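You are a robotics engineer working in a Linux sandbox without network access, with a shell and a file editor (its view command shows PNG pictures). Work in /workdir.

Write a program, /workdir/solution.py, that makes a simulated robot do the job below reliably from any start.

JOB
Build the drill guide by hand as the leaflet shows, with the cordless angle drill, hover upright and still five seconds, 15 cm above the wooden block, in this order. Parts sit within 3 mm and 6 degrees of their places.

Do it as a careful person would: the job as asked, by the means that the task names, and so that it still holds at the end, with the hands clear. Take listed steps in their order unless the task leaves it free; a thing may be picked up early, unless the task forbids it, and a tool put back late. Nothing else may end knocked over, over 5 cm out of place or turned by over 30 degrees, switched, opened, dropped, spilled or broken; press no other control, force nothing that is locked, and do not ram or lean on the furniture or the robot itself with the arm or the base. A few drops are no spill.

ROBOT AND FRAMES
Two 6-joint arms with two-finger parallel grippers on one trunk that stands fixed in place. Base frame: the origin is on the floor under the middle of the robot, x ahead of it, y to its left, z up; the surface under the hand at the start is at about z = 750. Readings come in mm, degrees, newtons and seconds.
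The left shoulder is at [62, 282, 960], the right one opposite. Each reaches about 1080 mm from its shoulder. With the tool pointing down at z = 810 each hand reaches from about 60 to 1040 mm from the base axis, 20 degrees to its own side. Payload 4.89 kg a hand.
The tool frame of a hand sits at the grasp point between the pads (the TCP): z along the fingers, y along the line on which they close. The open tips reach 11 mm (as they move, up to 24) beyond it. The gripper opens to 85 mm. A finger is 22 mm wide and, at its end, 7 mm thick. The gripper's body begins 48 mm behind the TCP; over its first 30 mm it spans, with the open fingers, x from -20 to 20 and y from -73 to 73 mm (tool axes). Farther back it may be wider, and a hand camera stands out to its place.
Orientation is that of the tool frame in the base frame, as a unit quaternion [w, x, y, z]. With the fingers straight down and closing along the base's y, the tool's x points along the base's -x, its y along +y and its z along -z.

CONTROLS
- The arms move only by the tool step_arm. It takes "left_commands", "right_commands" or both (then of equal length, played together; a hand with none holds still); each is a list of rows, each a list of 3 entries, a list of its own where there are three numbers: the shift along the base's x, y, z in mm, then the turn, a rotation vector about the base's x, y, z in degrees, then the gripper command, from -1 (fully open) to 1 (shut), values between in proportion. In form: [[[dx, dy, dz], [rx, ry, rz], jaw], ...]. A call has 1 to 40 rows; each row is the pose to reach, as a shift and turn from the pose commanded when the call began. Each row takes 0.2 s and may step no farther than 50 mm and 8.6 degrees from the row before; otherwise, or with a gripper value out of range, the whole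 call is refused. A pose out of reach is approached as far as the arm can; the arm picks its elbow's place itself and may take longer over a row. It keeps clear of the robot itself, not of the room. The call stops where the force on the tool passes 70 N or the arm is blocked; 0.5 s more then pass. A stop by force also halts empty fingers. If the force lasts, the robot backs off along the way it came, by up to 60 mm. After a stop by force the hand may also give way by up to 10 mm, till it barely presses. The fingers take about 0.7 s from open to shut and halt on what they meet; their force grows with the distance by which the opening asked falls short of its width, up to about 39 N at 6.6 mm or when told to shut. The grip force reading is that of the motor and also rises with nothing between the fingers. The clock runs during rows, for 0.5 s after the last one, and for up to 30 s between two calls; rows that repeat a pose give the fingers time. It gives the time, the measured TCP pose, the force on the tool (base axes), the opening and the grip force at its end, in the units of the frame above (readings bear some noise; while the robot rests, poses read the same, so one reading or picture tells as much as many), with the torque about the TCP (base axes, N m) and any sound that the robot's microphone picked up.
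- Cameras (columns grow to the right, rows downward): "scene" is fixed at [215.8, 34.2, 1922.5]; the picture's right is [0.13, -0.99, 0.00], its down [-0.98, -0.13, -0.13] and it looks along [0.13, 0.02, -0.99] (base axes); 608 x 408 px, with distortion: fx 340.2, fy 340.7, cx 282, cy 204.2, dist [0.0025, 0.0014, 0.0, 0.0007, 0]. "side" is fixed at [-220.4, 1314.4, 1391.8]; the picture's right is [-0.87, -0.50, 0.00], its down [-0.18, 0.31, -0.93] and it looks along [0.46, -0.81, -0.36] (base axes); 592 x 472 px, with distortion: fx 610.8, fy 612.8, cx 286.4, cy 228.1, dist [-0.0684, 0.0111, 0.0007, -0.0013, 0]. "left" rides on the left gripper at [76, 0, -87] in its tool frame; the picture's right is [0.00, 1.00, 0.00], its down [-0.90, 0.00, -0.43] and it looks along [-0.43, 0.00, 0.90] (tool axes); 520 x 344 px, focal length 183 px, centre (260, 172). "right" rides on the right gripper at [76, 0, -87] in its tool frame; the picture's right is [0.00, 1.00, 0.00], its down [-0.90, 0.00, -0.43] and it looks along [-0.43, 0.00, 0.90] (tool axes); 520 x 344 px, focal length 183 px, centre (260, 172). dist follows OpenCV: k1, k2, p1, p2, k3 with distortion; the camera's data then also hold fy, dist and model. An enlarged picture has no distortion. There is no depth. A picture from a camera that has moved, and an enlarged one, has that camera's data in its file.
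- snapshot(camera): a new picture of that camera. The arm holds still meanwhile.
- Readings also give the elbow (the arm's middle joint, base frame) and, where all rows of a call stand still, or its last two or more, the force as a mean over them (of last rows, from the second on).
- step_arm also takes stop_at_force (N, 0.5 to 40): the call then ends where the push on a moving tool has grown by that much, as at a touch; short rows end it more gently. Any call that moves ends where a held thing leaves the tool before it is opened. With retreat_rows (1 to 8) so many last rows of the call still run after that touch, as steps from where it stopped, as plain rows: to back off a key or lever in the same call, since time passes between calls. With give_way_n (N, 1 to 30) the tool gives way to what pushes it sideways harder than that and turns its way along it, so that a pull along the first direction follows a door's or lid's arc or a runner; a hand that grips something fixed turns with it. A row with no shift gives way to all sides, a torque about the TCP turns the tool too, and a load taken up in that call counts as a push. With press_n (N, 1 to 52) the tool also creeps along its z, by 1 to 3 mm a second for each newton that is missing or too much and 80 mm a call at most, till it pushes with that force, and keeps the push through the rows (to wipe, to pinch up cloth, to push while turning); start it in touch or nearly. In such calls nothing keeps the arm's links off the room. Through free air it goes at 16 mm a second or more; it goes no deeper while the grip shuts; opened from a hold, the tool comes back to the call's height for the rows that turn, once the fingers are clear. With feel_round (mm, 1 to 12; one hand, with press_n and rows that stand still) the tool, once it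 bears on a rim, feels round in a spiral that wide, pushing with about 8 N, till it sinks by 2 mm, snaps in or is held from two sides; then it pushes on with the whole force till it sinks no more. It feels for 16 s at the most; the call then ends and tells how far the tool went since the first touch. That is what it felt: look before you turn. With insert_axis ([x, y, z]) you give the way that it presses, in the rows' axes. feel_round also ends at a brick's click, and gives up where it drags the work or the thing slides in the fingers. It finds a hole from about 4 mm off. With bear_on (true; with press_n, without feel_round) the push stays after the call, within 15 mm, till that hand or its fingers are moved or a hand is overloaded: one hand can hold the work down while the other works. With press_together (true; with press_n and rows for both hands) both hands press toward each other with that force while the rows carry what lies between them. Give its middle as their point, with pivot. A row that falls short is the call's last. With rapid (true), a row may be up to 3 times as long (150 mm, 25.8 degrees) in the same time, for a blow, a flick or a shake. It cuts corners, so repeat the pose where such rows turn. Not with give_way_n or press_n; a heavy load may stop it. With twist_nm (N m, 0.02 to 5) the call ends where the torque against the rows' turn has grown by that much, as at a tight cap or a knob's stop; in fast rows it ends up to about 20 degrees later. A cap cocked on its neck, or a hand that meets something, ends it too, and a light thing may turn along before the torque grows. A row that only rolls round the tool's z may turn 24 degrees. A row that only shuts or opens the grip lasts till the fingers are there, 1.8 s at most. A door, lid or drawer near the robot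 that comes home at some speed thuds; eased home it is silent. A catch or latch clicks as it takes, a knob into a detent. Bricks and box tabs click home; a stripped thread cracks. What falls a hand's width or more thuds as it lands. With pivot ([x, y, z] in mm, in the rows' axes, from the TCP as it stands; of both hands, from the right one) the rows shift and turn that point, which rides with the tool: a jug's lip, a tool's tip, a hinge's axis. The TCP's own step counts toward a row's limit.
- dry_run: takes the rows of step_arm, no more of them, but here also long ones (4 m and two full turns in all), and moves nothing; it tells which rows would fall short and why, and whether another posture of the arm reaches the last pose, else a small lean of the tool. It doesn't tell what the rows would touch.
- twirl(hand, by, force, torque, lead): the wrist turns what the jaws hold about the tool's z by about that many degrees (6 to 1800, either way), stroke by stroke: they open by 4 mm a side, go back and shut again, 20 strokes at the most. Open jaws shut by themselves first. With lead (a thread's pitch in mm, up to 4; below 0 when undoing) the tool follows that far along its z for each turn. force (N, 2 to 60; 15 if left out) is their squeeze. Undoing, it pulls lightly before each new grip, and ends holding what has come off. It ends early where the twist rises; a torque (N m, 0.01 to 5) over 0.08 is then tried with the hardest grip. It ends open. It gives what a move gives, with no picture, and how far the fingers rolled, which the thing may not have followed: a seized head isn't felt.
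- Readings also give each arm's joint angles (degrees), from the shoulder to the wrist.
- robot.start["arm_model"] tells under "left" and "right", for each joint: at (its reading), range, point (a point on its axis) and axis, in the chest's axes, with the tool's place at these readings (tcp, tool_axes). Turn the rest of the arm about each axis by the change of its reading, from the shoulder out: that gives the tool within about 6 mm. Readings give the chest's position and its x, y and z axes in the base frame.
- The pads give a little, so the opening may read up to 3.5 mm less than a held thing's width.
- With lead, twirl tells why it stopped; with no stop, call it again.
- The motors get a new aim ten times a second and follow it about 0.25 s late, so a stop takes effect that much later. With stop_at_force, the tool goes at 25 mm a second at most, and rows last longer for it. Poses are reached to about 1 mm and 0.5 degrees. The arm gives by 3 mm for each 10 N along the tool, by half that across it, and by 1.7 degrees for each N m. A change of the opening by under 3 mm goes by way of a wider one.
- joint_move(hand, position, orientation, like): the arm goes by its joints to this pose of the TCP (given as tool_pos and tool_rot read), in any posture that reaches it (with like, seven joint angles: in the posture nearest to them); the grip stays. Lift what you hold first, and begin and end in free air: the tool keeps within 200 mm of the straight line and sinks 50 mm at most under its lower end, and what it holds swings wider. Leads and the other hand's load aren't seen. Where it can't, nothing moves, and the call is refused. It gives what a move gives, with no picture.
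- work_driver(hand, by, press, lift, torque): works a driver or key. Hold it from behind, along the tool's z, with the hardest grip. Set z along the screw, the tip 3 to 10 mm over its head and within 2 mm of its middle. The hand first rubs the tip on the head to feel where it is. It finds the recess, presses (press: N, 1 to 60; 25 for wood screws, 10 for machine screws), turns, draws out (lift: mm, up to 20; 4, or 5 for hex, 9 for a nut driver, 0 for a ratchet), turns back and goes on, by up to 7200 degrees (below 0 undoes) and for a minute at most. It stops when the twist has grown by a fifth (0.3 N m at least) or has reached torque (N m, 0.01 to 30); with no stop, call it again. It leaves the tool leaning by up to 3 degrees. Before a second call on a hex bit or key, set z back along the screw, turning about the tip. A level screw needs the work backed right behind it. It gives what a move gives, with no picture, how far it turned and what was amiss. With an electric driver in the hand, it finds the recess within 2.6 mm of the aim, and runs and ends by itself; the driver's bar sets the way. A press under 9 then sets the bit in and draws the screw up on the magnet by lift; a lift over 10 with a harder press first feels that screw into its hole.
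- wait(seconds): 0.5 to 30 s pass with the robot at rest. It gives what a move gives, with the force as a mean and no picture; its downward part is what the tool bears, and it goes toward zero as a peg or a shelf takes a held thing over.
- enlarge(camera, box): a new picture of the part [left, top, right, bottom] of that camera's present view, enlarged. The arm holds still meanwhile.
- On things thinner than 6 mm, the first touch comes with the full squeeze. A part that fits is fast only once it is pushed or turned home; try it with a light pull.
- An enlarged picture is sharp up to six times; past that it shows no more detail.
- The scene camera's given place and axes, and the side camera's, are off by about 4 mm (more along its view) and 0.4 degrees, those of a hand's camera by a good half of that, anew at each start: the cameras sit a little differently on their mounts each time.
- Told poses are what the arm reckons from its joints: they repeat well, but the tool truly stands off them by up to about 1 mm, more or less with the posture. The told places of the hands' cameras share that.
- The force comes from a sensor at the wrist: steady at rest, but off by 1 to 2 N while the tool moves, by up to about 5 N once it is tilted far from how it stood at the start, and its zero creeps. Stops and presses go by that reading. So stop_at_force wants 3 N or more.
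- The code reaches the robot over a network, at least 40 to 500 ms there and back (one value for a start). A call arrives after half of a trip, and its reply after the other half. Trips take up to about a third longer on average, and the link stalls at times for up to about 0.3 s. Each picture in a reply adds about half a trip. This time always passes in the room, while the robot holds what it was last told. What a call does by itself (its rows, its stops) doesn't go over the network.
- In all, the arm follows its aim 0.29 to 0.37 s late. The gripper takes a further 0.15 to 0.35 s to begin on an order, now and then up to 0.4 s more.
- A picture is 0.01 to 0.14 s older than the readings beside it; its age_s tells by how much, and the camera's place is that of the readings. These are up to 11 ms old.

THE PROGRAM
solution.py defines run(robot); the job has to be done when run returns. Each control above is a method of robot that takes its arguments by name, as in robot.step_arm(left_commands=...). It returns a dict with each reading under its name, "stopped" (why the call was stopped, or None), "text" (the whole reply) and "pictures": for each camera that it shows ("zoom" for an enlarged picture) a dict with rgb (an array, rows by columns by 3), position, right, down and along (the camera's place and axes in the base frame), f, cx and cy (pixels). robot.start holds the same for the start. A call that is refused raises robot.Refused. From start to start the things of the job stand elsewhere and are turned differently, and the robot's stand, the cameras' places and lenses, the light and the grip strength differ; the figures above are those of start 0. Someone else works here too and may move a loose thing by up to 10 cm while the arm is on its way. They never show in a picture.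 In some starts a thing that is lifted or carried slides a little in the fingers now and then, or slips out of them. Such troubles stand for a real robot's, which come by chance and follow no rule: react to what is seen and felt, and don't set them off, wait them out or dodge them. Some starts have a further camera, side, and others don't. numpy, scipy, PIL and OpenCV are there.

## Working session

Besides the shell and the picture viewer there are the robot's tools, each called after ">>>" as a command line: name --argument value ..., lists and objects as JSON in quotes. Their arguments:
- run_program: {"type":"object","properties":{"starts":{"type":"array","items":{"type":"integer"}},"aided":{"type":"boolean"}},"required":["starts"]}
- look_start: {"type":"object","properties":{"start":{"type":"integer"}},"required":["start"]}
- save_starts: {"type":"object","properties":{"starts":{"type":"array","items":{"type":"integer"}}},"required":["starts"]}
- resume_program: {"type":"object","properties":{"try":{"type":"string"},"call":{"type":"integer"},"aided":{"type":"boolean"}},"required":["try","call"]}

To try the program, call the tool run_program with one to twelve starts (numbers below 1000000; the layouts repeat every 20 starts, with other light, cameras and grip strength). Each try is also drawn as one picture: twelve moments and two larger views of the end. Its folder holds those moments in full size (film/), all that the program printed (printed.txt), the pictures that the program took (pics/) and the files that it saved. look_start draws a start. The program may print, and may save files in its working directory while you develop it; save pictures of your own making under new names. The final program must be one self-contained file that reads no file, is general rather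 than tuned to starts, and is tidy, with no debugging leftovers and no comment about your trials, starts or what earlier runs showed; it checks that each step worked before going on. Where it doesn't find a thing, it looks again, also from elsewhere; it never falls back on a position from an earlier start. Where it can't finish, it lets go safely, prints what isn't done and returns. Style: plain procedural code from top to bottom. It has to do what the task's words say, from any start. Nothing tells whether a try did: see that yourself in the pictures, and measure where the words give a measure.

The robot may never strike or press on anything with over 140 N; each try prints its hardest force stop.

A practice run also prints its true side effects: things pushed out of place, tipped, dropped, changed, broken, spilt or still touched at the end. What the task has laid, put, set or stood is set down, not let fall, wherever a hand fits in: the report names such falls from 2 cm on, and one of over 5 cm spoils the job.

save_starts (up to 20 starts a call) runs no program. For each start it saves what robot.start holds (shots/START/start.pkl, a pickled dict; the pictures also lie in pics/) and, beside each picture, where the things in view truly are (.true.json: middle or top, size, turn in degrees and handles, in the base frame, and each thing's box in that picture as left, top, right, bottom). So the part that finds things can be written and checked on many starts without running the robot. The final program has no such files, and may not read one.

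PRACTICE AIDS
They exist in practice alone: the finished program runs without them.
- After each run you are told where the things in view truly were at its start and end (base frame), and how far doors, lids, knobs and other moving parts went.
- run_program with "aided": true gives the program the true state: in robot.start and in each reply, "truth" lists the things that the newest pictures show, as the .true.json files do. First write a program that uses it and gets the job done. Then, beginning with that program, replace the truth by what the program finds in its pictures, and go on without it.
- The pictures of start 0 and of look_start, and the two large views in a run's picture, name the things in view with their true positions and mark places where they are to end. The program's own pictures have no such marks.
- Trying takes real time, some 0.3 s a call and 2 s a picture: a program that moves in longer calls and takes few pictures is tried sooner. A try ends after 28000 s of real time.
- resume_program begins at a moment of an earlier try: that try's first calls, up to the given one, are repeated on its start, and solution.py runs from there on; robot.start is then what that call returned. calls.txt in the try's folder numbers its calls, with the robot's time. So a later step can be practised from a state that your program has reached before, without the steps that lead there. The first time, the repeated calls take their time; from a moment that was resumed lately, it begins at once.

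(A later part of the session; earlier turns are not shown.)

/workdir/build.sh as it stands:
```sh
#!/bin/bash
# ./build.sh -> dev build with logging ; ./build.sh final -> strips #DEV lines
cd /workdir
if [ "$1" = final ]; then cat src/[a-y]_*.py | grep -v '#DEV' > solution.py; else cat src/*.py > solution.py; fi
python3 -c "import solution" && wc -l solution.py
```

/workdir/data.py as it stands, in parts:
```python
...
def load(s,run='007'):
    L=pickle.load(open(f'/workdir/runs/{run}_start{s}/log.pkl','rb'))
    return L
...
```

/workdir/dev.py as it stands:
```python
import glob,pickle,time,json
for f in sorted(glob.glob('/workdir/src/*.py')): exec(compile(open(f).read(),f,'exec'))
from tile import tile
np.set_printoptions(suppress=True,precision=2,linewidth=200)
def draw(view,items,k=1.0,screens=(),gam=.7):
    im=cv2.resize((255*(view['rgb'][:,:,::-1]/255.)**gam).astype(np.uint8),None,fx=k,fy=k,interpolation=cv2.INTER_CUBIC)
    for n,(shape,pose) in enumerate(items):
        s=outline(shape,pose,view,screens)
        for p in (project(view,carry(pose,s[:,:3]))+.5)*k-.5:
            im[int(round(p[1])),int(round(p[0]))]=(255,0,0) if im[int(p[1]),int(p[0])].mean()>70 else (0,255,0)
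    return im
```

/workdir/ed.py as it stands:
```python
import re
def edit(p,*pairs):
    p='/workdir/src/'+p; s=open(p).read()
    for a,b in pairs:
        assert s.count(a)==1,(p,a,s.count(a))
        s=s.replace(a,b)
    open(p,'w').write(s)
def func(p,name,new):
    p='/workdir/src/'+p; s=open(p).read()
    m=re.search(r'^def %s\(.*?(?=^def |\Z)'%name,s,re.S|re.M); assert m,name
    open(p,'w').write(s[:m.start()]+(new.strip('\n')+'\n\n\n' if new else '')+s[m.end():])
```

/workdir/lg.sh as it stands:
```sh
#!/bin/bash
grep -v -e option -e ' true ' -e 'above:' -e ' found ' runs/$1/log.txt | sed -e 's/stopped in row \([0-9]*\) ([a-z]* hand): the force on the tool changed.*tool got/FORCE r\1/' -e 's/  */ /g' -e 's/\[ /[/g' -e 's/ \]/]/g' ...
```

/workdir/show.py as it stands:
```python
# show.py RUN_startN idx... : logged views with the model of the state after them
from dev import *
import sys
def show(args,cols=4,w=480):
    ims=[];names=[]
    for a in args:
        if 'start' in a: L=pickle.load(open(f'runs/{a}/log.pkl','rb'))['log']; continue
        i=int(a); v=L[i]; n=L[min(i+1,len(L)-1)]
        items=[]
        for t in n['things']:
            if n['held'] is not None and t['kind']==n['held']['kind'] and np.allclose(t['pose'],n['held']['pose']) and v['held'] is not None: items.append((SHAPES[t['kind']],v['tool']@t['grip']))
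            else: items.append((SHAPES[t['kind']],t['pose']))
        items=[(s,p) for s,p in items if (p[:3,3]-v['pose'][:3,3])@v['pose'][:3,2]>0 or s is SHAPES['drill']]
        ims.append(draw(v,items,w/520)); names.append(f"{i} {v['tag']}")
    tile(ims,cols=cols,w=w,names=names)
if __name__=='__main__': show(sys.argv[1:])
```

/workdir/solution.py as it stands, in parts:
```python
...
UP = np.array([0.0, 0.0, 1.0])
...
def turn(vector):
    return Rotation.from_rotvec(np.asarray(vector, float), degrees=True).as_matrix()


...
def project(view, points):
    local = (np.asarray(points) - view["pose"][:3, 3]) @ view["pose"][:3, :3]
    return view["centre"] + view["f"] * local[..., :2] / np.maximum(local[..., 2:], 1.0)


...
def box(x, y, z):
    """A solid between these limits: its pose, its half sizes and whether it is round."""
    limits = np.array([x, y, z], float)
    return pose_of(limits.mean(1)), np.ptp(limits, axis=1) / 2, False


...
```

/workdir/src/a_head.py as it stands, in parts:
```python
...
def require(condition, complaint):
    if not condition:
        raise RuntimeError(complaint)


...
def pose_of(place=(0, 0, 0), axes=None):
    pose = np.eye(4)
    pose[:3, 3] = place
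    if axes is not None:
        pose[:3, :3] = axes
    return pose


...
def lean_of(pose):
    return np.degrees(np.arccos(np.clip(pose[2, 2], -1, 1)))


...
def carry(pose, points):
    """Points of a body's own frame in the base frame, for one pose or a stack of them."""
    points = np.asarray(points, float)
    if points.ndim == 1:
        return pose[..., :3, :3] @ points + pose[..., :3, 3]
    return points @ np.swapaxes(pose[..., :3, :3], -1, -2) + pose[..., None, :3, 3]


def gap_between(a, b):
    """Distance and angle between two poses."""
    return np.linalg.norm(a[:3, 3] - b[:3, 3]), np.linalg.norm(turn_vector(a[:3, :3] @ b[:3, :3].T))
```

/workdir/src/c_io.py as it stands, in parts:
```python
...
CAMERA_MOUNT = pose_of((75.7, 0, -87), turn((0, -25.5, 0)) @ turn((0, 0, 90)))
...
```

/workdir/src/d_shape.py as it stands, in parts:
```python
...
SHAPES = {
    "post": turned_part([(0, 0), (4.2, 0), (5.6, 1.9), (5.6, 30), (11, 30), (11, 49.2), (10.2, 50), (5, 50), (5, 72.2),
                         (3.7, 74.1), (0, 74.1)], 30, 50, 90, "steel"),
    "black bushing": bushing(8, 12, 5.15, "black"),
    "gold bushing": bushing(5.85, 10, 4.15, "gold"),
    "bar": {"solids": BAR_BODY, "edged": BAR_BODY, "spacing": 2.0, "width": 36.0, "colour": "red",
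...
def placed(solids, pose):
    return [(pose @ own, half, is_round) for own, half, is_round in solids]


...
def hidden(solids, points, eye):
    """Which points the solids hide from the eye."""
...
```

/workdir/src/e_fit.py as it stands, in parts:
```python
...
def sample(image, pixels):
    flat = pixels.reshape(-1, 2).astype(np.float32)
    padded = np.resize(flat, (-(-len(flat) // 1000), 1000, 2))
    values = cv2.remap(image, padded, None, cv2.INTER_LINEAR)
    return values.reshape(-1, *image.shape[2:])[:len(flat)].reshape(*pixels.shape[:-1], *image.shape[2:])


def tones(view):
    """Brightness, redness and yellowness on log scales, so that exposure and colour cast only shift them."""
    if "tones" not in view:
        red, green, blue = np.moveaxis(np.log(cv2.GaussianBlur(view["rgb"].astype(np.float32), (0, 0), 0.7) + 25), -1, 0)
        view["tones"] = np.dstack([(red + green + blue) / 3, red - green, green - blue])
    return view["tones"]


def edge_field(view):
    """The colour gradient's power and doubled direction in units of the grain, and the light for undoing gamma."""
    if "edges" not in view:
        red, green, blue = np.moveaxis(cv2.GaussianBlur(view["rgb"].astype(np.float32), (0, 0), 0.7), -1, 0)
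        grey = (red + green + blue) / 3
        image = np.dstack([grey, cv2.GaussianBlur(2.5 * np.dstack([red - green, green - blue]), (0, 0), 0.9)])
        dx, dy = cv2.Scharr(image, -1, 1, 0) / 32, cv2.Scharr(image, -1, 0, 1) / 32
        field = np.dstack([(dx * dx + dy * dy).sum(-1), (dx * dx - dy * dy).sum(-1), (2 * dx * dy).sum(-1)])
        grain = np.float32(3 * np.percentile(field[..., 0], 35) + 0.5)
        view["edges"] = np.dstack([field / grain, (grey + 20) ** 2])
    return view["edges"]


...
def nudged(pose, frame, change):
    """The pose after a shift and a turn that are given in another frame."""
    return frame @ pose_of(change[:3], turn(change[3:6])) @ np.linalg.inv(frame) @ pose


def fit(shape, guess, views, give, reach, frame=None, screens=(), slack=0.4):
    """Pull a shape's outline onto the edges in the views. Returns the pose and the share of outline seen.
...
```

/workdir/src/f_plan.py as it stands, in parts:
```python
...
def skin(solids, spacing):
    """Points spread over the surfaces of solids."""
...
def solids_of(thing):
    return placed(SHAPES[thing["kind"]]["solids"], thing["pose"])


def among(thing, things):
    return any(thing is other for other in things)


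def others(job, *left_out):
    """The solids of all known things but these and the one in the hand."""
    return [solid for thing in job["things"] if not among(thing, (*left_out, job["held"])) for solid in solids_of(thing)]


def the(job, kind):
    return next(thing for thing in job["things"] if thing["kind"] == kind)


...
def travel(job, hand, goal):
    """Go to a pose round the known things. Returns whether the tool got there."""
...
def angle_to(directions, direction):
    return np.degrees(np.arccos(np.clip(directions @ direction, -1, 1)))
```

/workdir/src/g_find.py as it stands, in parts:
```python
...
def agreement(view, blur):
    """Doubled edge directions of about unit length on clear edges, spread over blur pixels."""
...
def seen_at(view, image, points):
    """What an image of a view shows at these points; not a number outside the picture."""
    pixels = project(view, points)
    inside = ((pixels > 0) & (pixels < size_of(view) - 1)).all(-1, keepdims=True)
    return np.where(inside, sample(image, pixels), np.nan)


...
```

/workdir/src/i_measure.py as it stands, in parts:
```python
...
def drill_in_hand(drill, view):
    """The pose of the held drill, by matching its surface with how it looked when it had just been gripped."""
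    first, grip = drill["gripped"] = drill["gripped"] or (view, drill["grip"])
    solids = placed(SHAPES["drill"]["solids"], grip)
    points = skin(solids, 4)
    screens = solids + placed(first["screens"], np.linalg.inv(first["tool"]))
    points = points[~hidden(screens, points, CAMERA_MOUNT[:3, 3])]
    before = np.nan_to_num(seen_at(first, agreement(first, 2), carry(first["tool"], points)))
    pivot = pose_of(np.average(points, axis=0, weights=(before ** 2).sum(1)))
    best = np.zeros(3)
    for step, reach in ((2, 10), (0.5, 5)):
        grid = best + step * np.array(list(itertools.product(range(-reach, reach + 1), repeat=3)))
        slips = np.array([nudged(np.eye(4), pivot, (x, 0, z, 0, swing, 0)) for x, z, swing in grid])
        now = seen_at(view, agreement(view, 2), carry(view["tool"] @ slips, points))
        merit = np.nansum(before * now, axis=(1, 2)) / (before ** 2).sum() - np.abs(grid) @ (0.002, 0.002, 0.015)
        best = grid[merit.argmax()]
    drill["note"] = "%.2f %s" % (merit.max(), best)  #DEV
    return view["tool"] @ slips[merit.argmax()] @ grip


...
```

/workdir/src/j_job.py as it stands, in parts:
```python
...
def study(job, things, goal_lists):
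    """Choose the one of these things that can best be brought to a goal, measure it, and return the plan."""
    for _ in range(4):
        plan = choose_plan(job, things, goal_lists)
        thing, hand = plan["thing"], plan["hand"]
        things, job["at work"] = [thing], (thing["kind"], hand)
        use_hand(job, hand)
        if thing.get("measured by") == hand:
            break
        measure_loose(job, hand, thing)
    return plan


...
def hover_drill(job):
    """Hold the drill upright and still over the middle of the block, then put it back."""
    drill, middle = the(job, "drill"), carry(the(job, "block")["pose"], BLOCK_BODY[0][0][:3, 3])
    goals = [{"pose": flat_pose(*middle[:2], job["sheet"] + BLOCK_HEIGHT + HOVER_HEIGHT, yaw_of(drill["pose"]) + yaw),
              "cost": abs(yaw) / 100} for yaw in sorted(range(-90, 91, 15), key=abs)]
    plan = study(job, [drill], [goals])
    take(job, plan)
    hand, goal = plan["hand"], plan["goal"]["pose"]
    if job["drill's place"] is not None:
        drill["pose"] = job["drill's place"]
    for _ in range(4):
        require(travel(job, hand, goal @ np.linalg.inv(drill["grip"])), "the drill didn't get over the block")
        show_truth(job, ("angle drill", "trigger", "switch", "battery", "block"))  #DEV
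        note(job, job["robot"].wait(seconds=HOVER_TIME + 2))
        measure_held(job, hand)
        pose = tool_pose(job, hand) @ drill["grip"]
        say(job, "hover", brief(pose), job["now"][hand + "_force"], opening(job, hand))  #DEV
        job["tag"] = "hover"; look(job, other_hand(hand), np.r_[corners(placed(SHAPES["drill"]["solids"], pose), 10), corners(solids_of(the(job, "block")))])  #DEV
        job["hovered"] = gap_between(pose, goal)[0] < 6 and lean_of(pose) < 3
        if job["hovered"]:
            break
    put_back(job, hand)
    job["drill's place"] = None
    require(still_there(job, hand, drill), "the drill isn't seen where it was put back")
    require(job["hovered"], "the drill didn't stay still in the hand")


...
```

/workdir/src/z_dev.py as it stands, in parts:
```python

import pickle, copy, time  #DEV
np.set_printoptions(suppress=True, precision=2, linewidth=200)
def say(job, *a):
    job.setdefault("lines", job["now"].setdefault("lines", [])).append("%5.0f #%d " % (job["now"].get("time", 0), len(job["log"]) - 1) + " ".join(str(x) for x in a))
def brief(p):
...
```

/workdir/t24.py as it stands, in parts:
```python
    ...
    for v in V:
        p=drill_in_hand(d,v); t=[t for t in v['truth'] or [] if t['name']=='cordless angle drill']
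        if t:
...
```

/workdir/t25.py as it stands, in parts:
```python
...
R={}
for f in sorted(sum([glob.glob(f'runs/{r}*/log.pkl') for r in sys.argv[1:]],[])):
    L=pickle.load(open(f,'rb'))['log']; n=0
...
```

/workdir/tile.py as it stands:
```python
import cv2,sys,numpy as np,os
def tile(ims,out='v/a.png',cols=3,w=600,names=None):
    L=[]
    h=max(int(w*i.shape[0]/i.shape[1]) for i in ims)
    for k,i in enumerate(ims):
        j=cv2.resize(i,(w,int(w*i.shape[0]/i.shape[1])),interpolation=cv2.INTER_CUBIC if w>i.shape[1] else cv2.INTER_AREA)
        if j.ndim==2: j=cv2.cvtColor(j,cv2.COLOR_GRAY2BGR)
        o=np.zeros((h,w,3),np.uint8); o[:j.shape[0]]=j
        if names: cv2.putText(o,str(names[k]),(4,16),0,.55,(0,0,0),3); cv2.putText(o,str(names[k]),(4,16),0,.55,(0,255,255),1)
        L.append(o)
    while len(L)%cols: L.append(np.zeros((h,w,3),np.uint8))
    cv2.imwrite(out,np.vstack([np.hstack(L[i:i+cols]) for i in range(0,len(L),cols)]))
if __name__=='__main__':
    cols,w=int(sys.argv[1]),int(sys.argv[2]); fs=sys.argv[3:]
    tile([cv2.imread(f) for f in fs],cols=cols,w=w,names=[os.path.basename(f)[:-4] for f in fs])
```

```bash
cd /workdir && ./lg.sh 013_start60 | sed -n '/^ 521/,/^ 700/p' | cut -c1-170; python3 - <<'EOF'
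import pickle
L=pickle.load(open('/workdir/runs/013_start60/log.pkl','rb'))['log']
for i in range(87,99):
    print(i,L[i]['tag'],[(t['centre'],t.get('tilt')) for t in L[i]['truth'] or [] if t['name'].startswith('gold drill bu')])
EOF
python3 show.py 013_start60 89 90 91 92
```

```text
 521 #89 loose gold (465.7 -145.0 761.5) 0.72 was (466.1 -146.4 761.8)
 521 #89 take gold left z [-0. -0. -1.] in part [0. 0. -1.] w 20 gap 8 cost 1.14 to -1
 528 #90 pre 0.77
 536 #90 width 0.0 31.5 [-0.6, -0.3, 2.5]
 540 #90 TROUBLE the fingers missed the gold
 562 #96 spot gold [515. -145. 761.71] {} (538.3 -143.6 768.0 y-177.7 l80.1) 0.6
 590 #98 loose gold (537.9 -142.3 767.2 y-177.7 l79.2) 0.69 was (538.3 -143.6 768.0 y-177.7 l80.1)
 590 #98 take gold left z [0.33 0.01 -0.94] in part [0.87 0. -0.5] w 20 gap 8 cost 5.16 to -1
 601 #99 pre 0.81
 608 #99 width 19.5 34.3 [1.2, -0.2, 2.9]
 608 #100 held [0.1 -0.4 -0.3 0.1 0.4 -0.2] 0.68 0.68 
 612 #101 held [0.1 0. -0.1 0. 0.2 -0.] 0.70 0.71 
 615 #101 stop: stopped in row 8 (left hand): the held thing left the tool; the commanded pose is now the measured one [296. 49.2] [1.0, 0.6, 1.7]
 615 #101 TROUBLE the gold slipped out
 639 #107 spot gold [512.5 -130. 761.71] {} (511.1 -132.9 761.9) 0.63
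 668 #109 loose gold (510.9 -132.1 761.6) 0.74 was (511.1 -132.9 761.9)
 668 #109 take gold left z [0. -0. -1.] in part [0. 0. -1.] w 20 gap 8 cost 0.99 to -1
 677 #110 pre 0.78
 685 #110 width 19.2 35.1 [-0.5, -0.4, 2.5]
 685 #111 held [-0.2 -0.2 -0.1 -0.1 0.1 0.] 0.77 0.77 
 688 #112 held [0.1 0. -0. -0.1 0.1 -0.] 0.77 0.77 
 696 #113 seat bar [0.08 0.31 0.02] 0.9
 699 #114 held [0. 0. 0. -0. 0.1 -0.] 0.78 0.78 
 704 #114 stop: FORCE r13 [4. 0.2] [-0.8, -0.8, 3.0]
 704 #114 down: miss [0.34 -0.14 -0.04] [-0.8, -0.8, 3.0] before 2.3
 710 #115 sits gold [0.24 -0.31 -0.03] 0.0 0.66
 719 #117 sits bar [0.26 -0.37 0.03] 0.6 0.77
 719 #117 sits black [0.54 -0.32 -0.27] 0.1 0.57
 719 #117 sits gold [0.33 -0.47 -0.32] 0.2 0.62
 719 #117 sits gold [0.19 -0.5 -0.43] 0.2 0.6
 730 #119 loose drill (731.3 10.2 761.7 y-65.6 l0.0) 0.45 was (732.2 11.8 761.7 y-63.0 l0.0)
 730 #119 take drill left z [0.79 0.36 -0.5] in part [0. 0.87 -0.5] w 50.0 gap 16 cost 3.37 to (556.9 208.5 1000.7 y-63.0 l0.0)
 740 #121 pre drill 0.57 0.57
 749 #121 width 50.7 37.7 [-0.2, 3.3, 3.4]
 749 #122 held [0. 0. 0. -0. 0. 0.] 1.00 [0. 0. 0.]
 754 #123 held [0.5 -0. 0.5 0. 0. -0.] 1.03 [0.5 0.5 0.]
 771 #124 held [5.5 0. 1.5 0. -0. 0.] 0.66 [6. 2. 0.]
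 771 #124 hover (555.3 207.9 995.3 y-63.2 l0.1) [0.0, 3.5, -13.0] 50.4
 778 #126 held [-1. -0. -1. -0. 0. -0.] 0.80 [5. 1. 0.]
 786 #126 stop: FORCE r9 [12.4 0.5] [0.8, 3.3, -7.0]
 786 #126 down: miss [-0.19 0.51 0.37] [0.8, 3.3, -7.0] before -12.4
 792 #128 pre drill 0.54 0.54
87 after gold bushing [([613.0, 219.0, 880.0], 0), ([465.0, -145.0, 779.0], 0)]
88 loose gold bushing [([613.0, 219.0, 880.0], 0), ([465.0, -145.0, 779.0], 0)]
89 loose gold bushing [([613.0, 219.0, 880.0], 0), ([465.0, -145.0, 779.0], 0)]
90 pre gold bushing [([613.0, 219.0, 880.0], 0), ([465.0, -145.0, 779.0], 0)]
91 wide [([613.0, 219.0, 880.0], 0), ([520.0, -143.0, 771.0], 79)]
92 wide [([613.0, 219.0, 880.0], 0), ([520.0, -143.0, 771.0], 79)]
93 wide [([613.0, 219.0, 880.0], 0), ([520.0, -143.0, 771.0], 79)]
94 wide [([613.0, 219.0, 880.0], 0), ([520.0, -143.0, 771.0], 79)]
95 spot gold bushing [([613.0, 219.0, 880.0], 0), ([520.0, -143.0, 771.0], 79)]
96 spot gold bushing [([613.0, 219.0, 880.0], 0), ([520.0, -143.0, 771.0], 79)]
97 loose gold bushing [([613.0, 219.0, 880.0], 0), ([520.0, -143.0, 771.0], 79)]
98 loose gold bushing [([613.0, 219.0, 880.0], 0), ([520.0, -143.0, 771.0], 79)]
```

View /workdir/v/a.png

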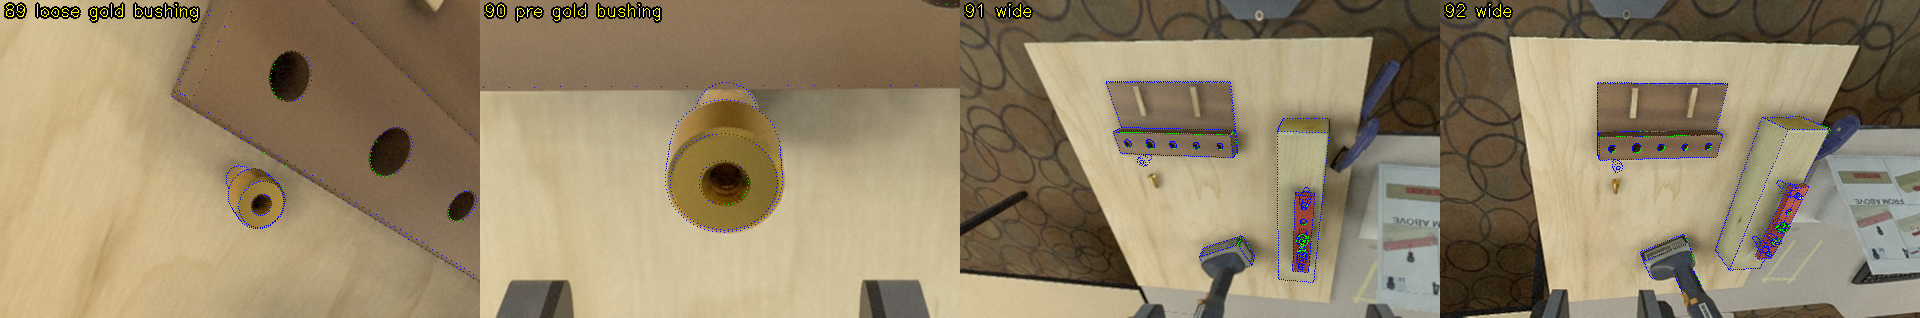

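```bash
cd /workdir && for d in runs/013_start*; do [ -f $d/log.txt ] && echo "${d#runs/} $(grep -e 'take drill' $d/log.txt | tail -1 | sed 's/.* to //') $(grep -B1 -e ' hover ' $d/log.txt | sed -e 's/.*held.*\] \([0-9.]* \[.*\)/\1/' -e 's/.*hover//' | tr '\n' ' ' | tr -s ' ')"; done; python3 show.py 013_start73 106 107 108 110
```

```text
013_start54 (506.8 159.3 1000.7 y-79.4 l0.0) 0.76 [0.5 0.5 0. ] (507.5 159.7 1000.9 y-78.9 l0.2) [-2.8, -2.9, -14.2] 50.8 
013_start55 (584.6 109.2 1000.5 y-65.2 l0.0) 0.78 [0.5 1. 0. ] (585.4 109.1 999.6 y-65.1 l0.2) [-1.3, 0.4, -16.2] 50.9 
013_start57 (558.5 260.2 1001.0 y-65.3 l0.0) 0.85 [0. 0. 0.] (559.2 260.1 1000.9 y-65.5 l0.2) [-3.5, -2.1, -12.6] 50.9 
013_start60 (556.9 208.5 1000.7 y-63.0 l0.0) 0.66 [6. 2. 0.] (555.3 207.9 995.3 y-63.2 l0.1) [0.0, 3.5, -13.0] 50.4 
013_start61 (556.5 258.5 1000.5 y-66.0 l0.0) 0.85 [0.5 1. 0. ] (556.8 258.6 999.6 y-66.1 l0.1) [-1.2, -0.1, -16.2] 50.8 
013_start64 (556.4 108.7 1000.9 y-99.8 l0.0) 0.72 [5.5 3.5 0. ] (556.3 108.8 994.1 y-100.0 l0.1) [-0.1, -0.3, -16.6] 50.9 -- 0.69 [5.5 3.5 0. ] (556.4 108.7 1000.7 y-100.0 l0.1) [0.1, 0.0, -16.7] 50.9 
013_start66 (701.5 244.1 1001.1 y-65.0 l0.0) 0.79 [0. 0.5 0. ] (702.2 243.9 1000.9 y-65.3 l0.1) [-2.3, -0.4, -16.0] 50.7 
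013_start68 (507.2 110.1 1002.3 y-65.4 l0.0) 0.88 [0. 0.5 0. ] (507.3 109.3 1002.1 y-65.4 l0.3) [1.4, -0.4, -15.5] 51.2 
013_start70 (557.1 208.9 1000.1 y-65.9 l0.0) 0.85 [0. 0.5 0. ] (557.2 208.9 999.6 y-65.7 l0.1) [1.5, -1.9, -15.6] 50.9 
013_start71 (507.1 57.6 1000.7 y-64.6 l0.0) 0.75 [0.5 0.5 0. ] (507.2 56.9 1000.8 y-64.7 l0.3) [1.1, 1.2, -12.7] 50.7 
013_start73 (455.4 207.2 1000.6 y-50.8 l0.0) 0.66 [0.5 2. 1.5] (455.0 207.6 998.9 y-50.7 l1.5) [-0.1, -1.1, -16.2] 50.8 
```

View /workdir/v/a.png

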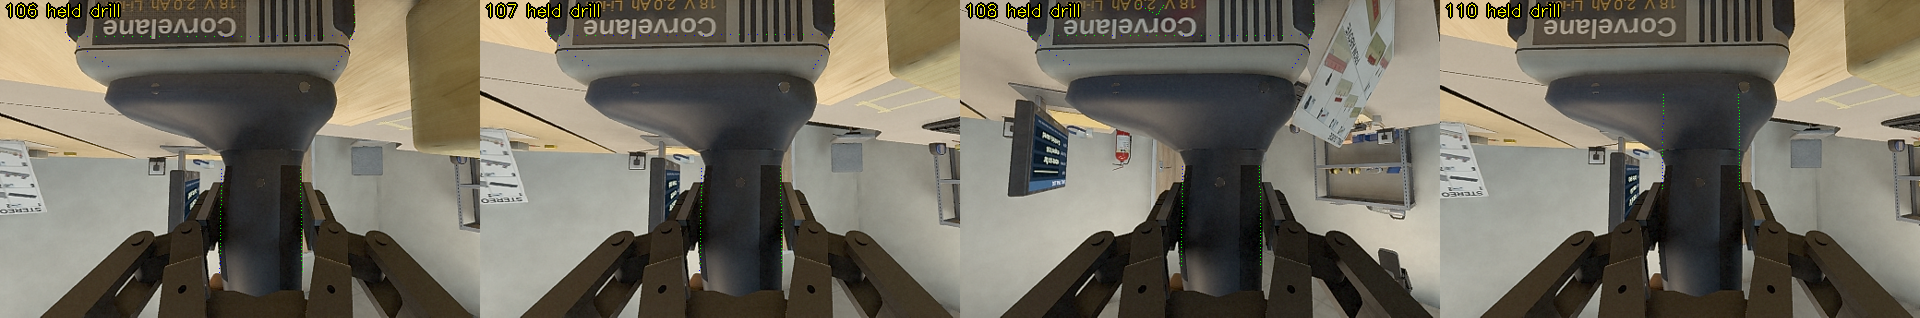

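```bash
cd /workdir && python3 - <<'EOF'
from ed import *
func('src/i_measure.py','drill_in_hand','''def drill_in_hand(drill, view):
    """The pose of the held drill, by matching its surface with how it looked when it had just been gripped."""
    first, grip = drill["gripped"] = drill["gripped"] or (view, drill["grip"])
    solids = placed(SHAPES["drill"]["solids"], grip)
    points = skin(solids, 4)
    screens = solids + placed(first["screens"], np.linalg.inv(first["tool"]))
    points = points[~hidden(screens, points, CAMERA_MOUNT[:3, 3])]
    before = np.nan_to_num(seen_at(first, agreement(first, 2), carry(first["tool"], points)))
    strength = (before ** 2).sum(1)
    pivot = pose_of(np.average(points, axis=0, weights=strength + 1e-9))
    points, before = points[strength > 0.005], before[strength > 0.005]

    def slipped(x, z, swing):
        return view["tool"] @ nudged(np.eye(4), pivot, (x, 0, z, 0, swing, 0))

    def merit(slip):
        now = seen_at(view, agreement(view, 2), carry(slipped(*slip), points))
        return np.nansum(before * now) / strength.sum() - np.abs(slip) @ (0.002, 0.002, 0.025)

    best = np.zeros(3)
    for step, reach in ((2, 10), (0.5, 5)):
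        best = max(best + step * np.array(list(itertools.product(range(-reach, reach + 1), repeat=3))), key=merit)
    drill["note"] = "%.2f %s %d" % (merit(best), best, len(points))  #DEV
    return slipped(*best) @ grip
''')
EOF
cat > t30.py <<'EOF'
from dev import *
import sys, resource
for f in sorted(sum([glob.glob(f'runs/{r}*/log.pkl') for r in sys.argv[1:]],[])):
    L=pickle.load(open(f,'rb'))['log']; out=[]; t0=time.time(); n=0
    for i,v in enumerate(L):
        if v['tag']=='held drill':
            if L[i-1]['tag']=='pre drill': drill=dict(v['held'],gripped=None)
            p=drill_in_hand(drill,v); n+=1
            t=[t for t in v['truth'] or [] if t['name']=='cordless angle drill']
            out.append(drill['note'].replace('. ',' ').replace('  ',' ')+(' e%s'%(carry(p,(-2.5,0,194))-t[0]['centre']).round().astype(int).tolist() if t else ''))
    print(f[5:-8],' | '.join(out[1:]).replace(', ',','),'%.1fs'%((time.time()-t0)/max(n,1)),resource.getrusage(0).ru_maxrss//1000)
EOF
python3 t30.py 013 011
```

```text
011_start13 0.97 [0.5 0.5 0 ] e[2,1,-1] | 0.71 [1 1.5 0 ] e[2,2,-1] | 0.83 [0.5 1 0 ] e[2,1,0] 1.4s 1182
011_start43 0.93 [0 0.5 0 ] e[1,0,0] | 0.79 [0 0.5 0 ] e[1,0,0] | 0.87 [0.5 1.5 0 ] e[2,0,-1] 1.3s 1254
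011_start47 0.97 [0.5 0.5 0 ] e[0,0,-1] | 0.75 [0.5 0.5 0 ] e[1,1,-1] | 0.83 [0.5 0.5 0 ] e[1,0,0] 1.3s 1254
011_start48 0.97 [0.5 0.5 0 ] e[-1,-1,-1] | 0.84 [0.5 1 0 ] e[0,-1,0] | 0.88 [0.5 1 0 ] e[0,0,0] 1.2s 1254
011_start49 0.97 [0 0.5 0 ] e[2,0,0] | 0.78 [0.5 1.5 0 ] e[2,0,-2] | 0.90 [0.5 1 0 ] e[2,0,-1] 1.2s 1254
011_start52 0.95 [0.5 1 0 ] e[2,0,-2] | 0.79 [0.5 1 0 ] e[3,-1,-2] | 0.86 [0.5 1 0 ] e[2,0,-2] 1.2s 1254
011_start54 1.00 [0.5 0.5 0 ] e[1,1,-1] | 0.79 [0.5 0.5 0 ] e[1,1,-1] | 0.69 [7.5 2 0 ] e[-1,2,0] 1.2s 1284
011_start55 0.91 [0.5 0.5 0 ] e[0,0,-1] | 0.84 [0.5 0.5 0 ] e[0,-1,-1] 1.2s 1288
011_start56 0.95 [0.5 0 0 ] e[2,0,-1] | 0.85 [0.5 0.5 0 ] e[2,0,0] | 0.97 [0.5 0 0 ] e[1,0,-1] 1.3s 1288
011_start57 1.01 [0.5 0 0 ] e[1,1,-1] | 0.80 [0.5 0.5 0 ] e[2,0,0] | 0.88 [0.5 0.5 0 ] e[2,1,0] 1.2s 1288
011_start58 0.95 [0 0.5 0 ] e[1,-1,0] | 0.81 [0 0.5 0 ] e[2,0,0] | 0.83 [0.5 1.5 0 ] e[2,-1,-1] 1.1s 1288
011_start59 0.92 [0.5 1 0 ] e[2,1,-1] | 0.76 [0.5 1 0 ] e[2,1,0] | 0.83 [0.5 1 0 ] e[2,1,-1] 1.2s 1288
013_start54 0.97 [0.5 0 0 ] e[1,2,-1] | 0.76 [0.5 0.5 0 ] e[1,1,0] | 0.99 [0.5 0.5 0 ] e[1,2,0] 1.2s 1288
013_start55 0.92 [0 0.5 0 ] e[1,-1,0] | 0.78 [0.5 1 0 ] e[1,-1,0] | 0.92 [0 0.5 0 ] e[1,-1,1] 1.1s 1288
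013_start57 0.98 [0 0 0.] e[-1,-1,1] | 0.85 [0 0 0.] e[-1,0,1] | 0.99 [0 0 0.] e[0,-1,1] 1.2s 1288
013_start60 1.03 [0.5 0.5 0 ] e[1,1,-1] | 0.66 [6 2 0.] e[0,0,-1] | 0.80 [5 1 0.] e[0,1,1] 1.2s 1288
013_start61 0.99 [0 0.5 0 ] e[2,0,1] | 0.85 [0.5 1 0 ] e[2,0,0] | 0.95 [0.5 1 0 ] e[2,-1,-1] 1.2s 1288
013_start64 0.93 [0 0.5 0 ] e[1,-1,0] | 0.84 [0 0 0.] e[-1,0,0] | 1.00 [0 0 0.] e[0,0,0] | 0.89 [0 0.5 0 ] e[1,0,0] | 0.72 [5.5 3.5 0 ] e[1,1,-1] | 0.69 [5.5 3.5 0 ] e[1,1,0] | 0.74 [5 2.5 0 ] e[1,1,0] 1.2s 1288
013_start66 0.94 [0 0 0.] e[1,-1,1] | 0.79 [0 0.5 0 ] e[1,-1,1] | 0.69 [6.5 2.5 0 ] e[-1,-1,2] 1.2s 1300
013_start68 0.98 [0 0.5 0 ] e[-1,-1,2] | 0.88 [0 0.5 0 ] e[0,-1,1] | 0.99 [0 0.5 0 ] e[-1,-1,2] 1.2s 1300
013_start70 0.98 [0 0 0.] e[2,0,0] | 0.85 [0 0.5 0 ] e[2,0,0] | 0.99 [0 0 0.] e[2,0,0] 1.1s 1300
013_start71 0.90 [0.5 0.5 0 ] e[0,0,0] | 0.75 [0.5 0.5 0 ] e[1,0,0] | 0.91 [0.5 0.5 0 ] e[1,0,-1] 1.2s 1300
013_start73 0.92 [0.5 0.5 0 ] e[1,0,0] | 0.66 [0.5 2 1.5] e[6,4,-1] | 0.85 [0.5 0.5 0 ] e[1,1,0] 1.2s 1300Traceback (most recent call last):
  File "<stdin>", line 2, in <module>
  File "/workdir/ed.py", line 9, in func
    p='/workdir/src/'+p; s=open(p).read()
                           ~~~~^^^
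FileNotFoundError: [Errno 2] No such file or directory: '/workdir/src/src/i_measure.py'
```

```bash
cd /workdir && cat ed.py && python3 - <<'EOF'
from ed import *
func('i_measure.py','drill_in_hand','''def drill_in_hand(drill, view):
    """The pose of the held drill, by matching its surface with how it looked when it had just been gripped."""
    first, grip = drill["gripped"] = drill["gripped"] or (view, drill["grip"])
    solids = placed(SHAPES["drill"]["solids"], grip)
    points = skin(solids, 4)
    screens = solids + placed(first["screens"], np.linalg.inv(first["tool"]))
    points = points[~hidden(screens, points, CAMERA_MOUNT[:3, 3])]
    before = np.nan_to_num(seen_at(first, agreement(first, 2), carry(first["tool"], points)))
    strength = (before ** 2).sum(1) + 1e-9
    pivot = pose_of(np.average(points, axis=0, weights=strength))

    def slipped(x, z, swing):
        return view["tool"] @ nudged(np.eye(4), pivot, (x, 0, z, 0, swing, 0))

    def merit(slip):
        now = seen_at(view, agreement(view, 2), carry(slipped(*slip), points))
        return np.nansum(before * now) / strength.sum() - np.abs(slip) @ (0.002, 0.002, 0.025)

    best = np.zeros(3)
    for step, reach in ((2, 10), (0.5, 5)):
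        best = max(best + step * np.array(list(itertools.product(range(-reach, reach + 1), repeat=3))), key=merit)
    drill["note"] = "%.2f %s" % (merit(best), best)  #DEV
    return slipped(*best) @ grip
''')
EOF
python3 t30.py 013
```

```text
import re
def edit(p,*pairs):
    p='/workdir/src/'+p; s=open(p).read()
    for a,b in pairs:
        assert s.count(a)==1,(p,a,s.count(a))
        s=s.replace(a,b)
    open(p,'w').write(s)
def func(p,name,new):
    p='/workdir/src/'+p; s=open(p).read()
    m=re.search(r'^def %s\(.*?(?=^def |\Z)'%name,s,re.S|re.M); assert m,name
    open(p,'w').write(s[:m.start()]+(new.strip('\n')+'\n\n\n' if new else '')+s[m.end():])
013_start54 0.97 [0.5 0 0 ] e[1,2,-1] | 0.76 [0.5 0.5 0 ] e[1,1,0] | 0.99 [0.5 0.5 0 ] e[1,2,0] 1.6s 200
013_start55 0.92 [0 0.5 0 ] e[1,-1,0] | 0.78 [0.5 1 0 ] e[1,-1,0] | 0.92 [0 0.5 0 ] e[1,-1,1] 1.5s 235
013_start57 0.98 [0 0 0.] e[-1,-1,1] | 0.85 [0 0 0.] e[-1,0,1] | 0.99 [0 0 0.] e[0,-1,1] 1.5s 235
013_start60 1.03 [0.5 0.5 0 ] e[1,1,-1] | 0.66 [6 2 0.] e[0,0,-1] | 0.80 [5 1 0.] e[0,1,1] 1.5s 250
013_start61 0.99 [0 0.5 0 ] e[2,0,1] | 0.85 [0.5 1 0 ] e[2,0,0] | 0.95 [0.5 1 0 ] e[2,-1,-1] 1.5s 250
013_start64 0.93 [0 0.5 0 ] e[1,-1,0] | 0.84 [0 0 0.] e[-1,0,0] | 1.00 [0 0 0.] e[0,0,0] | 0.89 [0 0.5 0 ] e[1,0,0] | 0.72 [5.5 3.5 0 ] e[1,1,-1] | 0.69 [5.5 3.5 0 ] e[1,1,0] | 0.74 [5 2.5 0 ] e[1,1,0] 1.4s 250
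013_start66 0.94 [0 0 0.] e[1,-1,1] | 0.79 [0 0.5 0 ] e[1,-1,1] | 0.69 [6.5 2.5 0 ] e[-1,-1,2] 1.4s 272
013_start68 0.98 [0 0.5 0 ] e[-1,-1,2] | 0.88 [0 0.5 0 ] e[0,-1,1] | 0.99 [0 0.5 0 ] e[-1,-1,2] 1.4s 272
013_start70 0.98 [0 0 0.] e[2,0,0] | 0.85 [0 0.5 0 ] e[2,0,0] | 0.99 [0 0 0.] e[2,0,0] 1.4s 272
013_start71 0.90 [0.5 0.5 0 ] e[0,0,0] | 0.75 [0.5 0.5 0 ] e[1,0,0] | 0.91 [0.5 0.5 0 ] e[1,0,-1] 1.4s 272
013_start73 0.92 [0.5 0.5 0 ] e[1,0,0] | 0.66 [0.5 1 0 ] e[2,2,0] | 0.85 [0.5 0.5 0 ] e[1,1,0] 1.3s 272
```

```bash
cd /workdir && python3 - <<'EOF'
from ed import *
edit('j_job.py',('gap_between(pose, goal)[0] < 6 and lean_of(pose) < 3','gap_between(pose, goal)[0] < 3 and lean_of(pose) < 2'),
 ('''    for _ in range(4):
        require(travel(job, hand, goal @''','''    for _ in range(5):
        require(travel(job, hand, goal @'''))
edit('z_dev.py',('import pickle, copy, time','import pickle, copy, time, resource'),
 ('''def say(job, *a):
''','''PEAK = [0]
def say(job, *a):
    rss = resource.getrusage(0).ru_maxrss // 1000
    if rss > PEAK[0] + 50: PEAK[0] = rss; a = (*a, "RSS", rss)
'''))
EOF
python3 kin.py plain 4v | grep RSS | cut -c1-150; cat > t31.py <<'EOF'
from dev import *
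import sys, tracemalloc
D=pickle.load(open(f'runs/{sys.argv[1]}/log.pkl','rb')); L=D['log']
def peak(name,f,*a):
    tracemalloc.start(); t=time.time(); r=f(*a); p=tracemalloc.get_traced_memory()[1]; tracemalloc.stop(); print(name,'%.0f MB %.1f s'%(p/1e6,time.time()-t)); return r
W=[v for v in L if v['tag']=='wide'][4:8]
job=dict(D,now={},log=[],things=[],held=None,sheet=W[0]['sheet'])
peak('large',find_large_things,job,W)
peak('spots',coloured_spots,job,W,'steel',(11,40),22,others(job))
print([v['rgb'].shape for v in W], sum(x.nbytes for x in W[0].values() if hasattr(x,'nbytes'))/1e6)
V=[v for v in L if v['tag']=='pre drill'][:2]; d=the(V[0],'drill')
peak('pre',slide_to_edges,SHAPES['drill'],d['pose'],V,102,[],3)
EOF
python3 t31.py 013_start61
```

```text
   33 #1 views 4 RSS 107
   71 #1    option post [451.     7.   761.95] left 0.7 1.29 RSS 194
  145 #1    option black bushing [579.     5.   761.45] left 0.7 2.2 RSS 302
4 cpu 29 sim 382 OK posL0.9 posL1.3 barL0.9 blaR1.1 golR1.0 driR9.9 golL2.4 driL3.7 ['#1 views 4 RSS 107'] 0
large 65 MB 10.4 s
spots 33 MB 0.4 s
[(344, 520, 3), (344, 520, 3), (344, 520, 3), (344, 520, 3)] 8.407768
pre 67 MB 0.1 s
```

```bash
cd /workdir && ./build.sh final && awk 'length>120{print FILENAME":"FNR": "length": "$0}' solution.py; grep -n -e 'say(' -e 'show_truth' -e '"tag"' -e '"note"' -e truth -e 'log' solution.py; python3 -m pyflakes solution.py 2>&1 | head; python3 - <<'EOF'
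import ast,re
src=open('/workdir/solution.py').read(); T=ast.parse(src)
names=[n.name for n in T.body if isinstance(n,ast.FunctionDef)]+[t.id for n in T.body if isinstance(n,ast.Assign) for t in n.targets if isinstance(t,ast.Name)]
for n in names:
    c=len(re.findall(r'\b%s\b'%n,src))
    if c<2: print('unused',n)
for f in ast.walk(T):
    if isinstance(f,ast.FunctionDef):
        st={n.id for n in ast.walk(f) if isinstance(n,ast.Name) and isinstance(n.ctx,ast.Store)}|{a.arg for a in f.args.args}
        ld={n.id for n in ast.walk(f) if isinstance(n,ast.Name) and isinstance(n.ctx,ast.Load)}
        if st-ld-{'_'}: print(f.name,st-ld-{'_'})
EOF
grep -n -A3 -B3 -e '^# -----' solution.py | cat -s | head -90
```

```text
1763 solution.py
solution.py:461: 121:         red, green, blue = np.moveaxis(np.log(cv2.GaussianBlur(view["rgb"].astype(np.float32), (0, 0), 0.7) + 25), -1, 0)
solution.py:531: 121:             scale = view["f"] / max((carry(pose, samples[:, :3].mean(0)) - view["pose"][:3, 3]) @ view["pose"][:3, 2], 1)
solution.py:571: 121:     return [solid for thing in job["things"] if not among(thing, (*left_out, job["held"])) for solid in solids_of(thing)]
solution.py:794: 121:             field = sample(agreement(view, max(round(0.4 * step * scale), 0.5)), project(view, points + shifts[:, None]))
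solution.py:882: 127:             fence += placed([box((inner, 400), (-320, 320), (0, 75)), box((max(inner, 35), 400), (-320, 320), (0, 255))], side)
solution.py:991: 121:     lying = [pose_of(place + (shape["width"] / 2 + 0.5) * UP, turn((0, 0, yaw)) @ turn((0, shape["lies at"], 0))) @ thick
solution.py:1292: 123:         novelty = np.min([np.degrees((turns * turns[i].inv()).magnitude()) / 2 + angle_to(poses[:, :3, 2], poses[i, :3, 2])
solution.py:1305: 128:         each = [(project(dict(view, pose=view["told"] @ fix), points) - pixels) / view["f"] * 250 for view, pixels in sightings]
solution.py:1472: 125:     pose, score = fit(SHAPES[thing["kind"]], thing["pose"], views, (1.5, 1.5, 1, 1, 1, 0.5), 2.5, screens=others(job, thing))
solution.py:1561: 122:     require(stopped or job["now"][hand + "_force"][2] - before > 2.5, "nothing was felt under the " + job["held"]["kind"])
459:    """Brightness, redness and yellowness on log scales, so that exposure and colour cast only shift them."""
461:        red, green, blue = np.moveaxis(np.log(cv2.GaussianBlur(view["rgb"].astype(np.float32), (0, 0), 0.7) + 25), -1, 0)
733:        cost.append(1.5 * np.log(distance / distances[0]))
python3.13: No module named pyflakes
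unused run
29-        raise RuntimeError(complaint)
30-
31-
32:# ---------------------------------------------------------------- poses
33-
34-def unit(v):
35-    v = np.asarray(v, float)
--
81-    return np.linalg.norm(a[:3, 3] - b[:3, 3]), np.linalg.norm(turn_vector(a[:3, :3] @ b[:3, :3].T))
82-
83-
84:# ---------------------------------------------------------------- the arm's geometry
85-
86-def read_arm(start, hand):
87-    """Link lengths and joint ranges from the arm model that comes with the start."""
--
132-            @ turn((0, 180, 0)) @ turn((0, 0, side * roll)))
133-
134-
135:# ---------------------------------------------------------------- moving and taking pictures
136-
137-CAMERA_MOUNT = pose_of((75.7, 0, -87), turn((0, -25.5, 0)) @ turn((0, 0, 90)))
138-
--
265-    return job
266-
267-
268:# ---------------------------------------------------------------- shapes
269-
270-def box(x, y, z):
271-    """A solid between these limits: its pose, its half sizes and whether it is round."""
--
446-    return samples[seen]
447-
448-
449:# ---------------------------------------------------------------- fitting shapes to pictures
450-
451-def sample(image, pixels):
452-    flat = pixels.reshape(-1, 2).astype(np.float32)
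--
544-    return nudged(guess, frame, state), score
545-
546-
547:# ---------------------------------------------------------------- keeping clear
548-
549-def skin(solids, spacing):
550-    """Points spread over the surfaces of solids."""
--
758-    return np.degrees(np.arccos(np.clip(directions @ direction, -1, 1)))
759-
760-
761:# ---------------------------------------------------------------- finding the things
762-
763-CELL = 2.5
764-GROUND = np.dstack([*np.mgrid[100:1200:CELL, -700:700:CELL], np.zeros((440, 560))])  # a grid over the arms' reach
--
1042-    job["fence"] = fence_round(job)
1043-
1044-
1045:# ---------------------------------------------------------------- choosing a grip
1046-
1047-def grip_pose(tip_place, axes, width):
1048-    return pose_of(np.asarray(tip_place) - fingertip(width) * axes[:, 2], axes)
--
1266-    return strokes[cost.argmin(), ::2]
1267-
1268-
1269:# ---------------------------------------------------------------- measuring from close by
1270-
1271-def hole_pixels(view, block):
1272-    """The middles of the block's two holes in a view, or None where they aren't both clear."""
--
1489-    require(not amiss, "not seen in its place: " + ", ".join(amiss))
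1490-
1491-
1492:# ---------------------------------------------------------------- the steps of the job
1493-
1494-def back_off(job, hand):
1495-    move_straight(job, hand, job["aim"][hand] @ pose_of(-STAND_OFF * UP), 14)
```

```bash
cd /workdir && python3 - <<'EOF'
from ed import *
edit('e_fit.py',
('''        red, green, blue = np.moveaxis(np.log(cv2.GaussianBlur(view["rgb"].astype(np.float32), (0, 0), 0.7) + 25), -1, 0)
''','''        red, green, blue = np.log(channels(view) + 25)
'''),
('''        red, green, blue = np.moveaxis(cv2.GaussianBlur(view["rgb"].astype(np.float32), (0, 0), 0.7), -1, 0)
''','''        red, green, blue = channels(view)
'''),
('''def tones(view):''','''def channels(view):
    return np.moveaxis(cv2.GaussianBlur(view["rgb"].astype(np.float32), (0, 0), 0.7), -1, 0)


def tones(view):'''),
('''            scale = view["f"] / max((carry(pose, samples[:, :3].mean(0)) - view["pose"][:3, 3]) @ view["pose"][:3, 2], 1)
''','''            scale = view["f"] / max(carry(np.linalg.inv(view["pose"]) @ pose, samples[:, :3].mean(0))[2], 1)
'''))
edit('f_plan.py',
('''    return [solid for thing in job["things"] if not among(thing, (*left_out, job["held"])) for solid in solids_of(thing)]
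''','''    things = [thing for thing in job["things"] if not among(thing, (*left_out, job["held"]))]
    return [solid for thing in things for solid in solids_of(thing)]
'''))
edit('g_find.py',
('''            field = sample(agreement(view, max(round(0.4 * step * scale), 0.5)), project(view, points + shifts[:, None]))
''','''            blur = max(round(0.4 * step * scale), 0.5)
            field = sample(agreement(view, blur), project(view, points + shifts[:, None]))
'''),
('''            fence += placed([box((inner, 400), (-320, 320), (0, 75)), box((max(inner, 35), 400), (-320, 320), (0, 255))], side)
''','''            fence += placed([box((inner, 400), (-320, 320), (0, 75)),
                             box((max(inner, 35), 400), (-320, 320), (0, 255))], side)
'''),
('''    lying = [pose_of(place + (shape["width"] / 2 + 0.5) * UP, turn((0, 0, yaw)) @ turn((0, shape["lies at"], 0))) @ thick
             for yaw in range(0, 360, 10)]
''','''    middle = place + (shape["width"] / 2 + 0.5) * UP
    lying = [pose_of(middle, turn((0, 0, yaw)) @ turn((0, shape["lies at"], 0))) @ thick for yaw in range(0, 360, 10)]
'''))
edit('i_measure.py',
('''        novelty = np.min([np.degrees((turns * turns[i].inv()).magnitude()) / 2 + angle_to(poses[:, :3, 2], poses[i, :3, 2])
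                          for i in chosen], axis=0)
''','''        novelty = np.min([np.degrees((turns * turns[i].inv()).magnitude()) / 2
                          + angle_to(poses[:, :3, 2], poses[i, :3, 2]) for i in chosen], axis=0)
'''),
('''        each = [(project(dict(view, pose=view["told"] @ fix), points) - pixels) / view["f"] * 250 for view, pixels in sightings]
''','''        each = [(project(dict(view, pose=view["told"] @ fix), points) - pixels) / view["f"] * 250
                for view, pixels in sightings]
'''),
('''    pose, score = fit(SHAPES[thing["kind"]], thing["pose"], views, (1.5, 1.5, 1, 1, 1, 0.5), 2.5, screens=others(job, thing))
''','''    shape, screens = SHAPES[thing["kind"]], others(job, thing)
    pose, score = fit(shape, thing["pose"], views, (1.5, 1.5, 1, 1, 1, 0.5), 2.5, screens=screens)
'''))
edit('j_job.py',
('''    require(stopped or job["now"][hand + "_force"][2] - before > 2.5, "nothing was felt under the " + job["held"]["kind"])
''','''    borne = job["now"][hand + "_force"][2] - before
    require(stopped or borne > 2.5, "nothing was felt under the " + job["held"]["kind"])
'''))
EOF
./build.sh final && awk 'length>120{print FILENAME":"FNR": "length": "$0}' solution.py; tail -32 solution.py
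```

```text
1773 solution.py
            move_straight(job, hand, shifted(job["aim"][hand], -height * UP), 5, stop_at_force=6)
            let_go(job, hand)
    job["held"] = None
    set_fingers(job, hand, FULL_OPENING)


def succeeds(job, step, *arguments):
    """Do a step, and say what went wrong if it fails."""
    try:
        step(job, *arguments)
    except (RuntimeError, job["robot"].Refused) as trouble:
        print("Trouble:", trouble)
        return False
    return True


def run(robot):
    job = new_job(robot)
    for _ in range(ATTEMPTS):
        if succeeds(job, carry_on):
            break
        job["failed"].append(job["at work"])
        succeeds(job, free_hand)
    if job["drill's place"] is not None and not succeeds(job, return_drill):
        succeeds(job, free_hand)
    for hand in HANDS:
        succeeds(job, park, hand)
    left = ["fit the " + kind for kind in SLOTS for _ in open_slots(job, kind)]
    left += ["see the %s in its place" % thing["kind"] for thing in fitted_parts(job) if thing.get("doubted")]
    left += [] if job["hovered"] else ["hover the drill"]
    left += [] if job["drill's place"] is None else ["put the drill back"]
    print("Not done: " + ", ".join(left) if left else "The guide is built, and the drill has hovered over the block.")
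```

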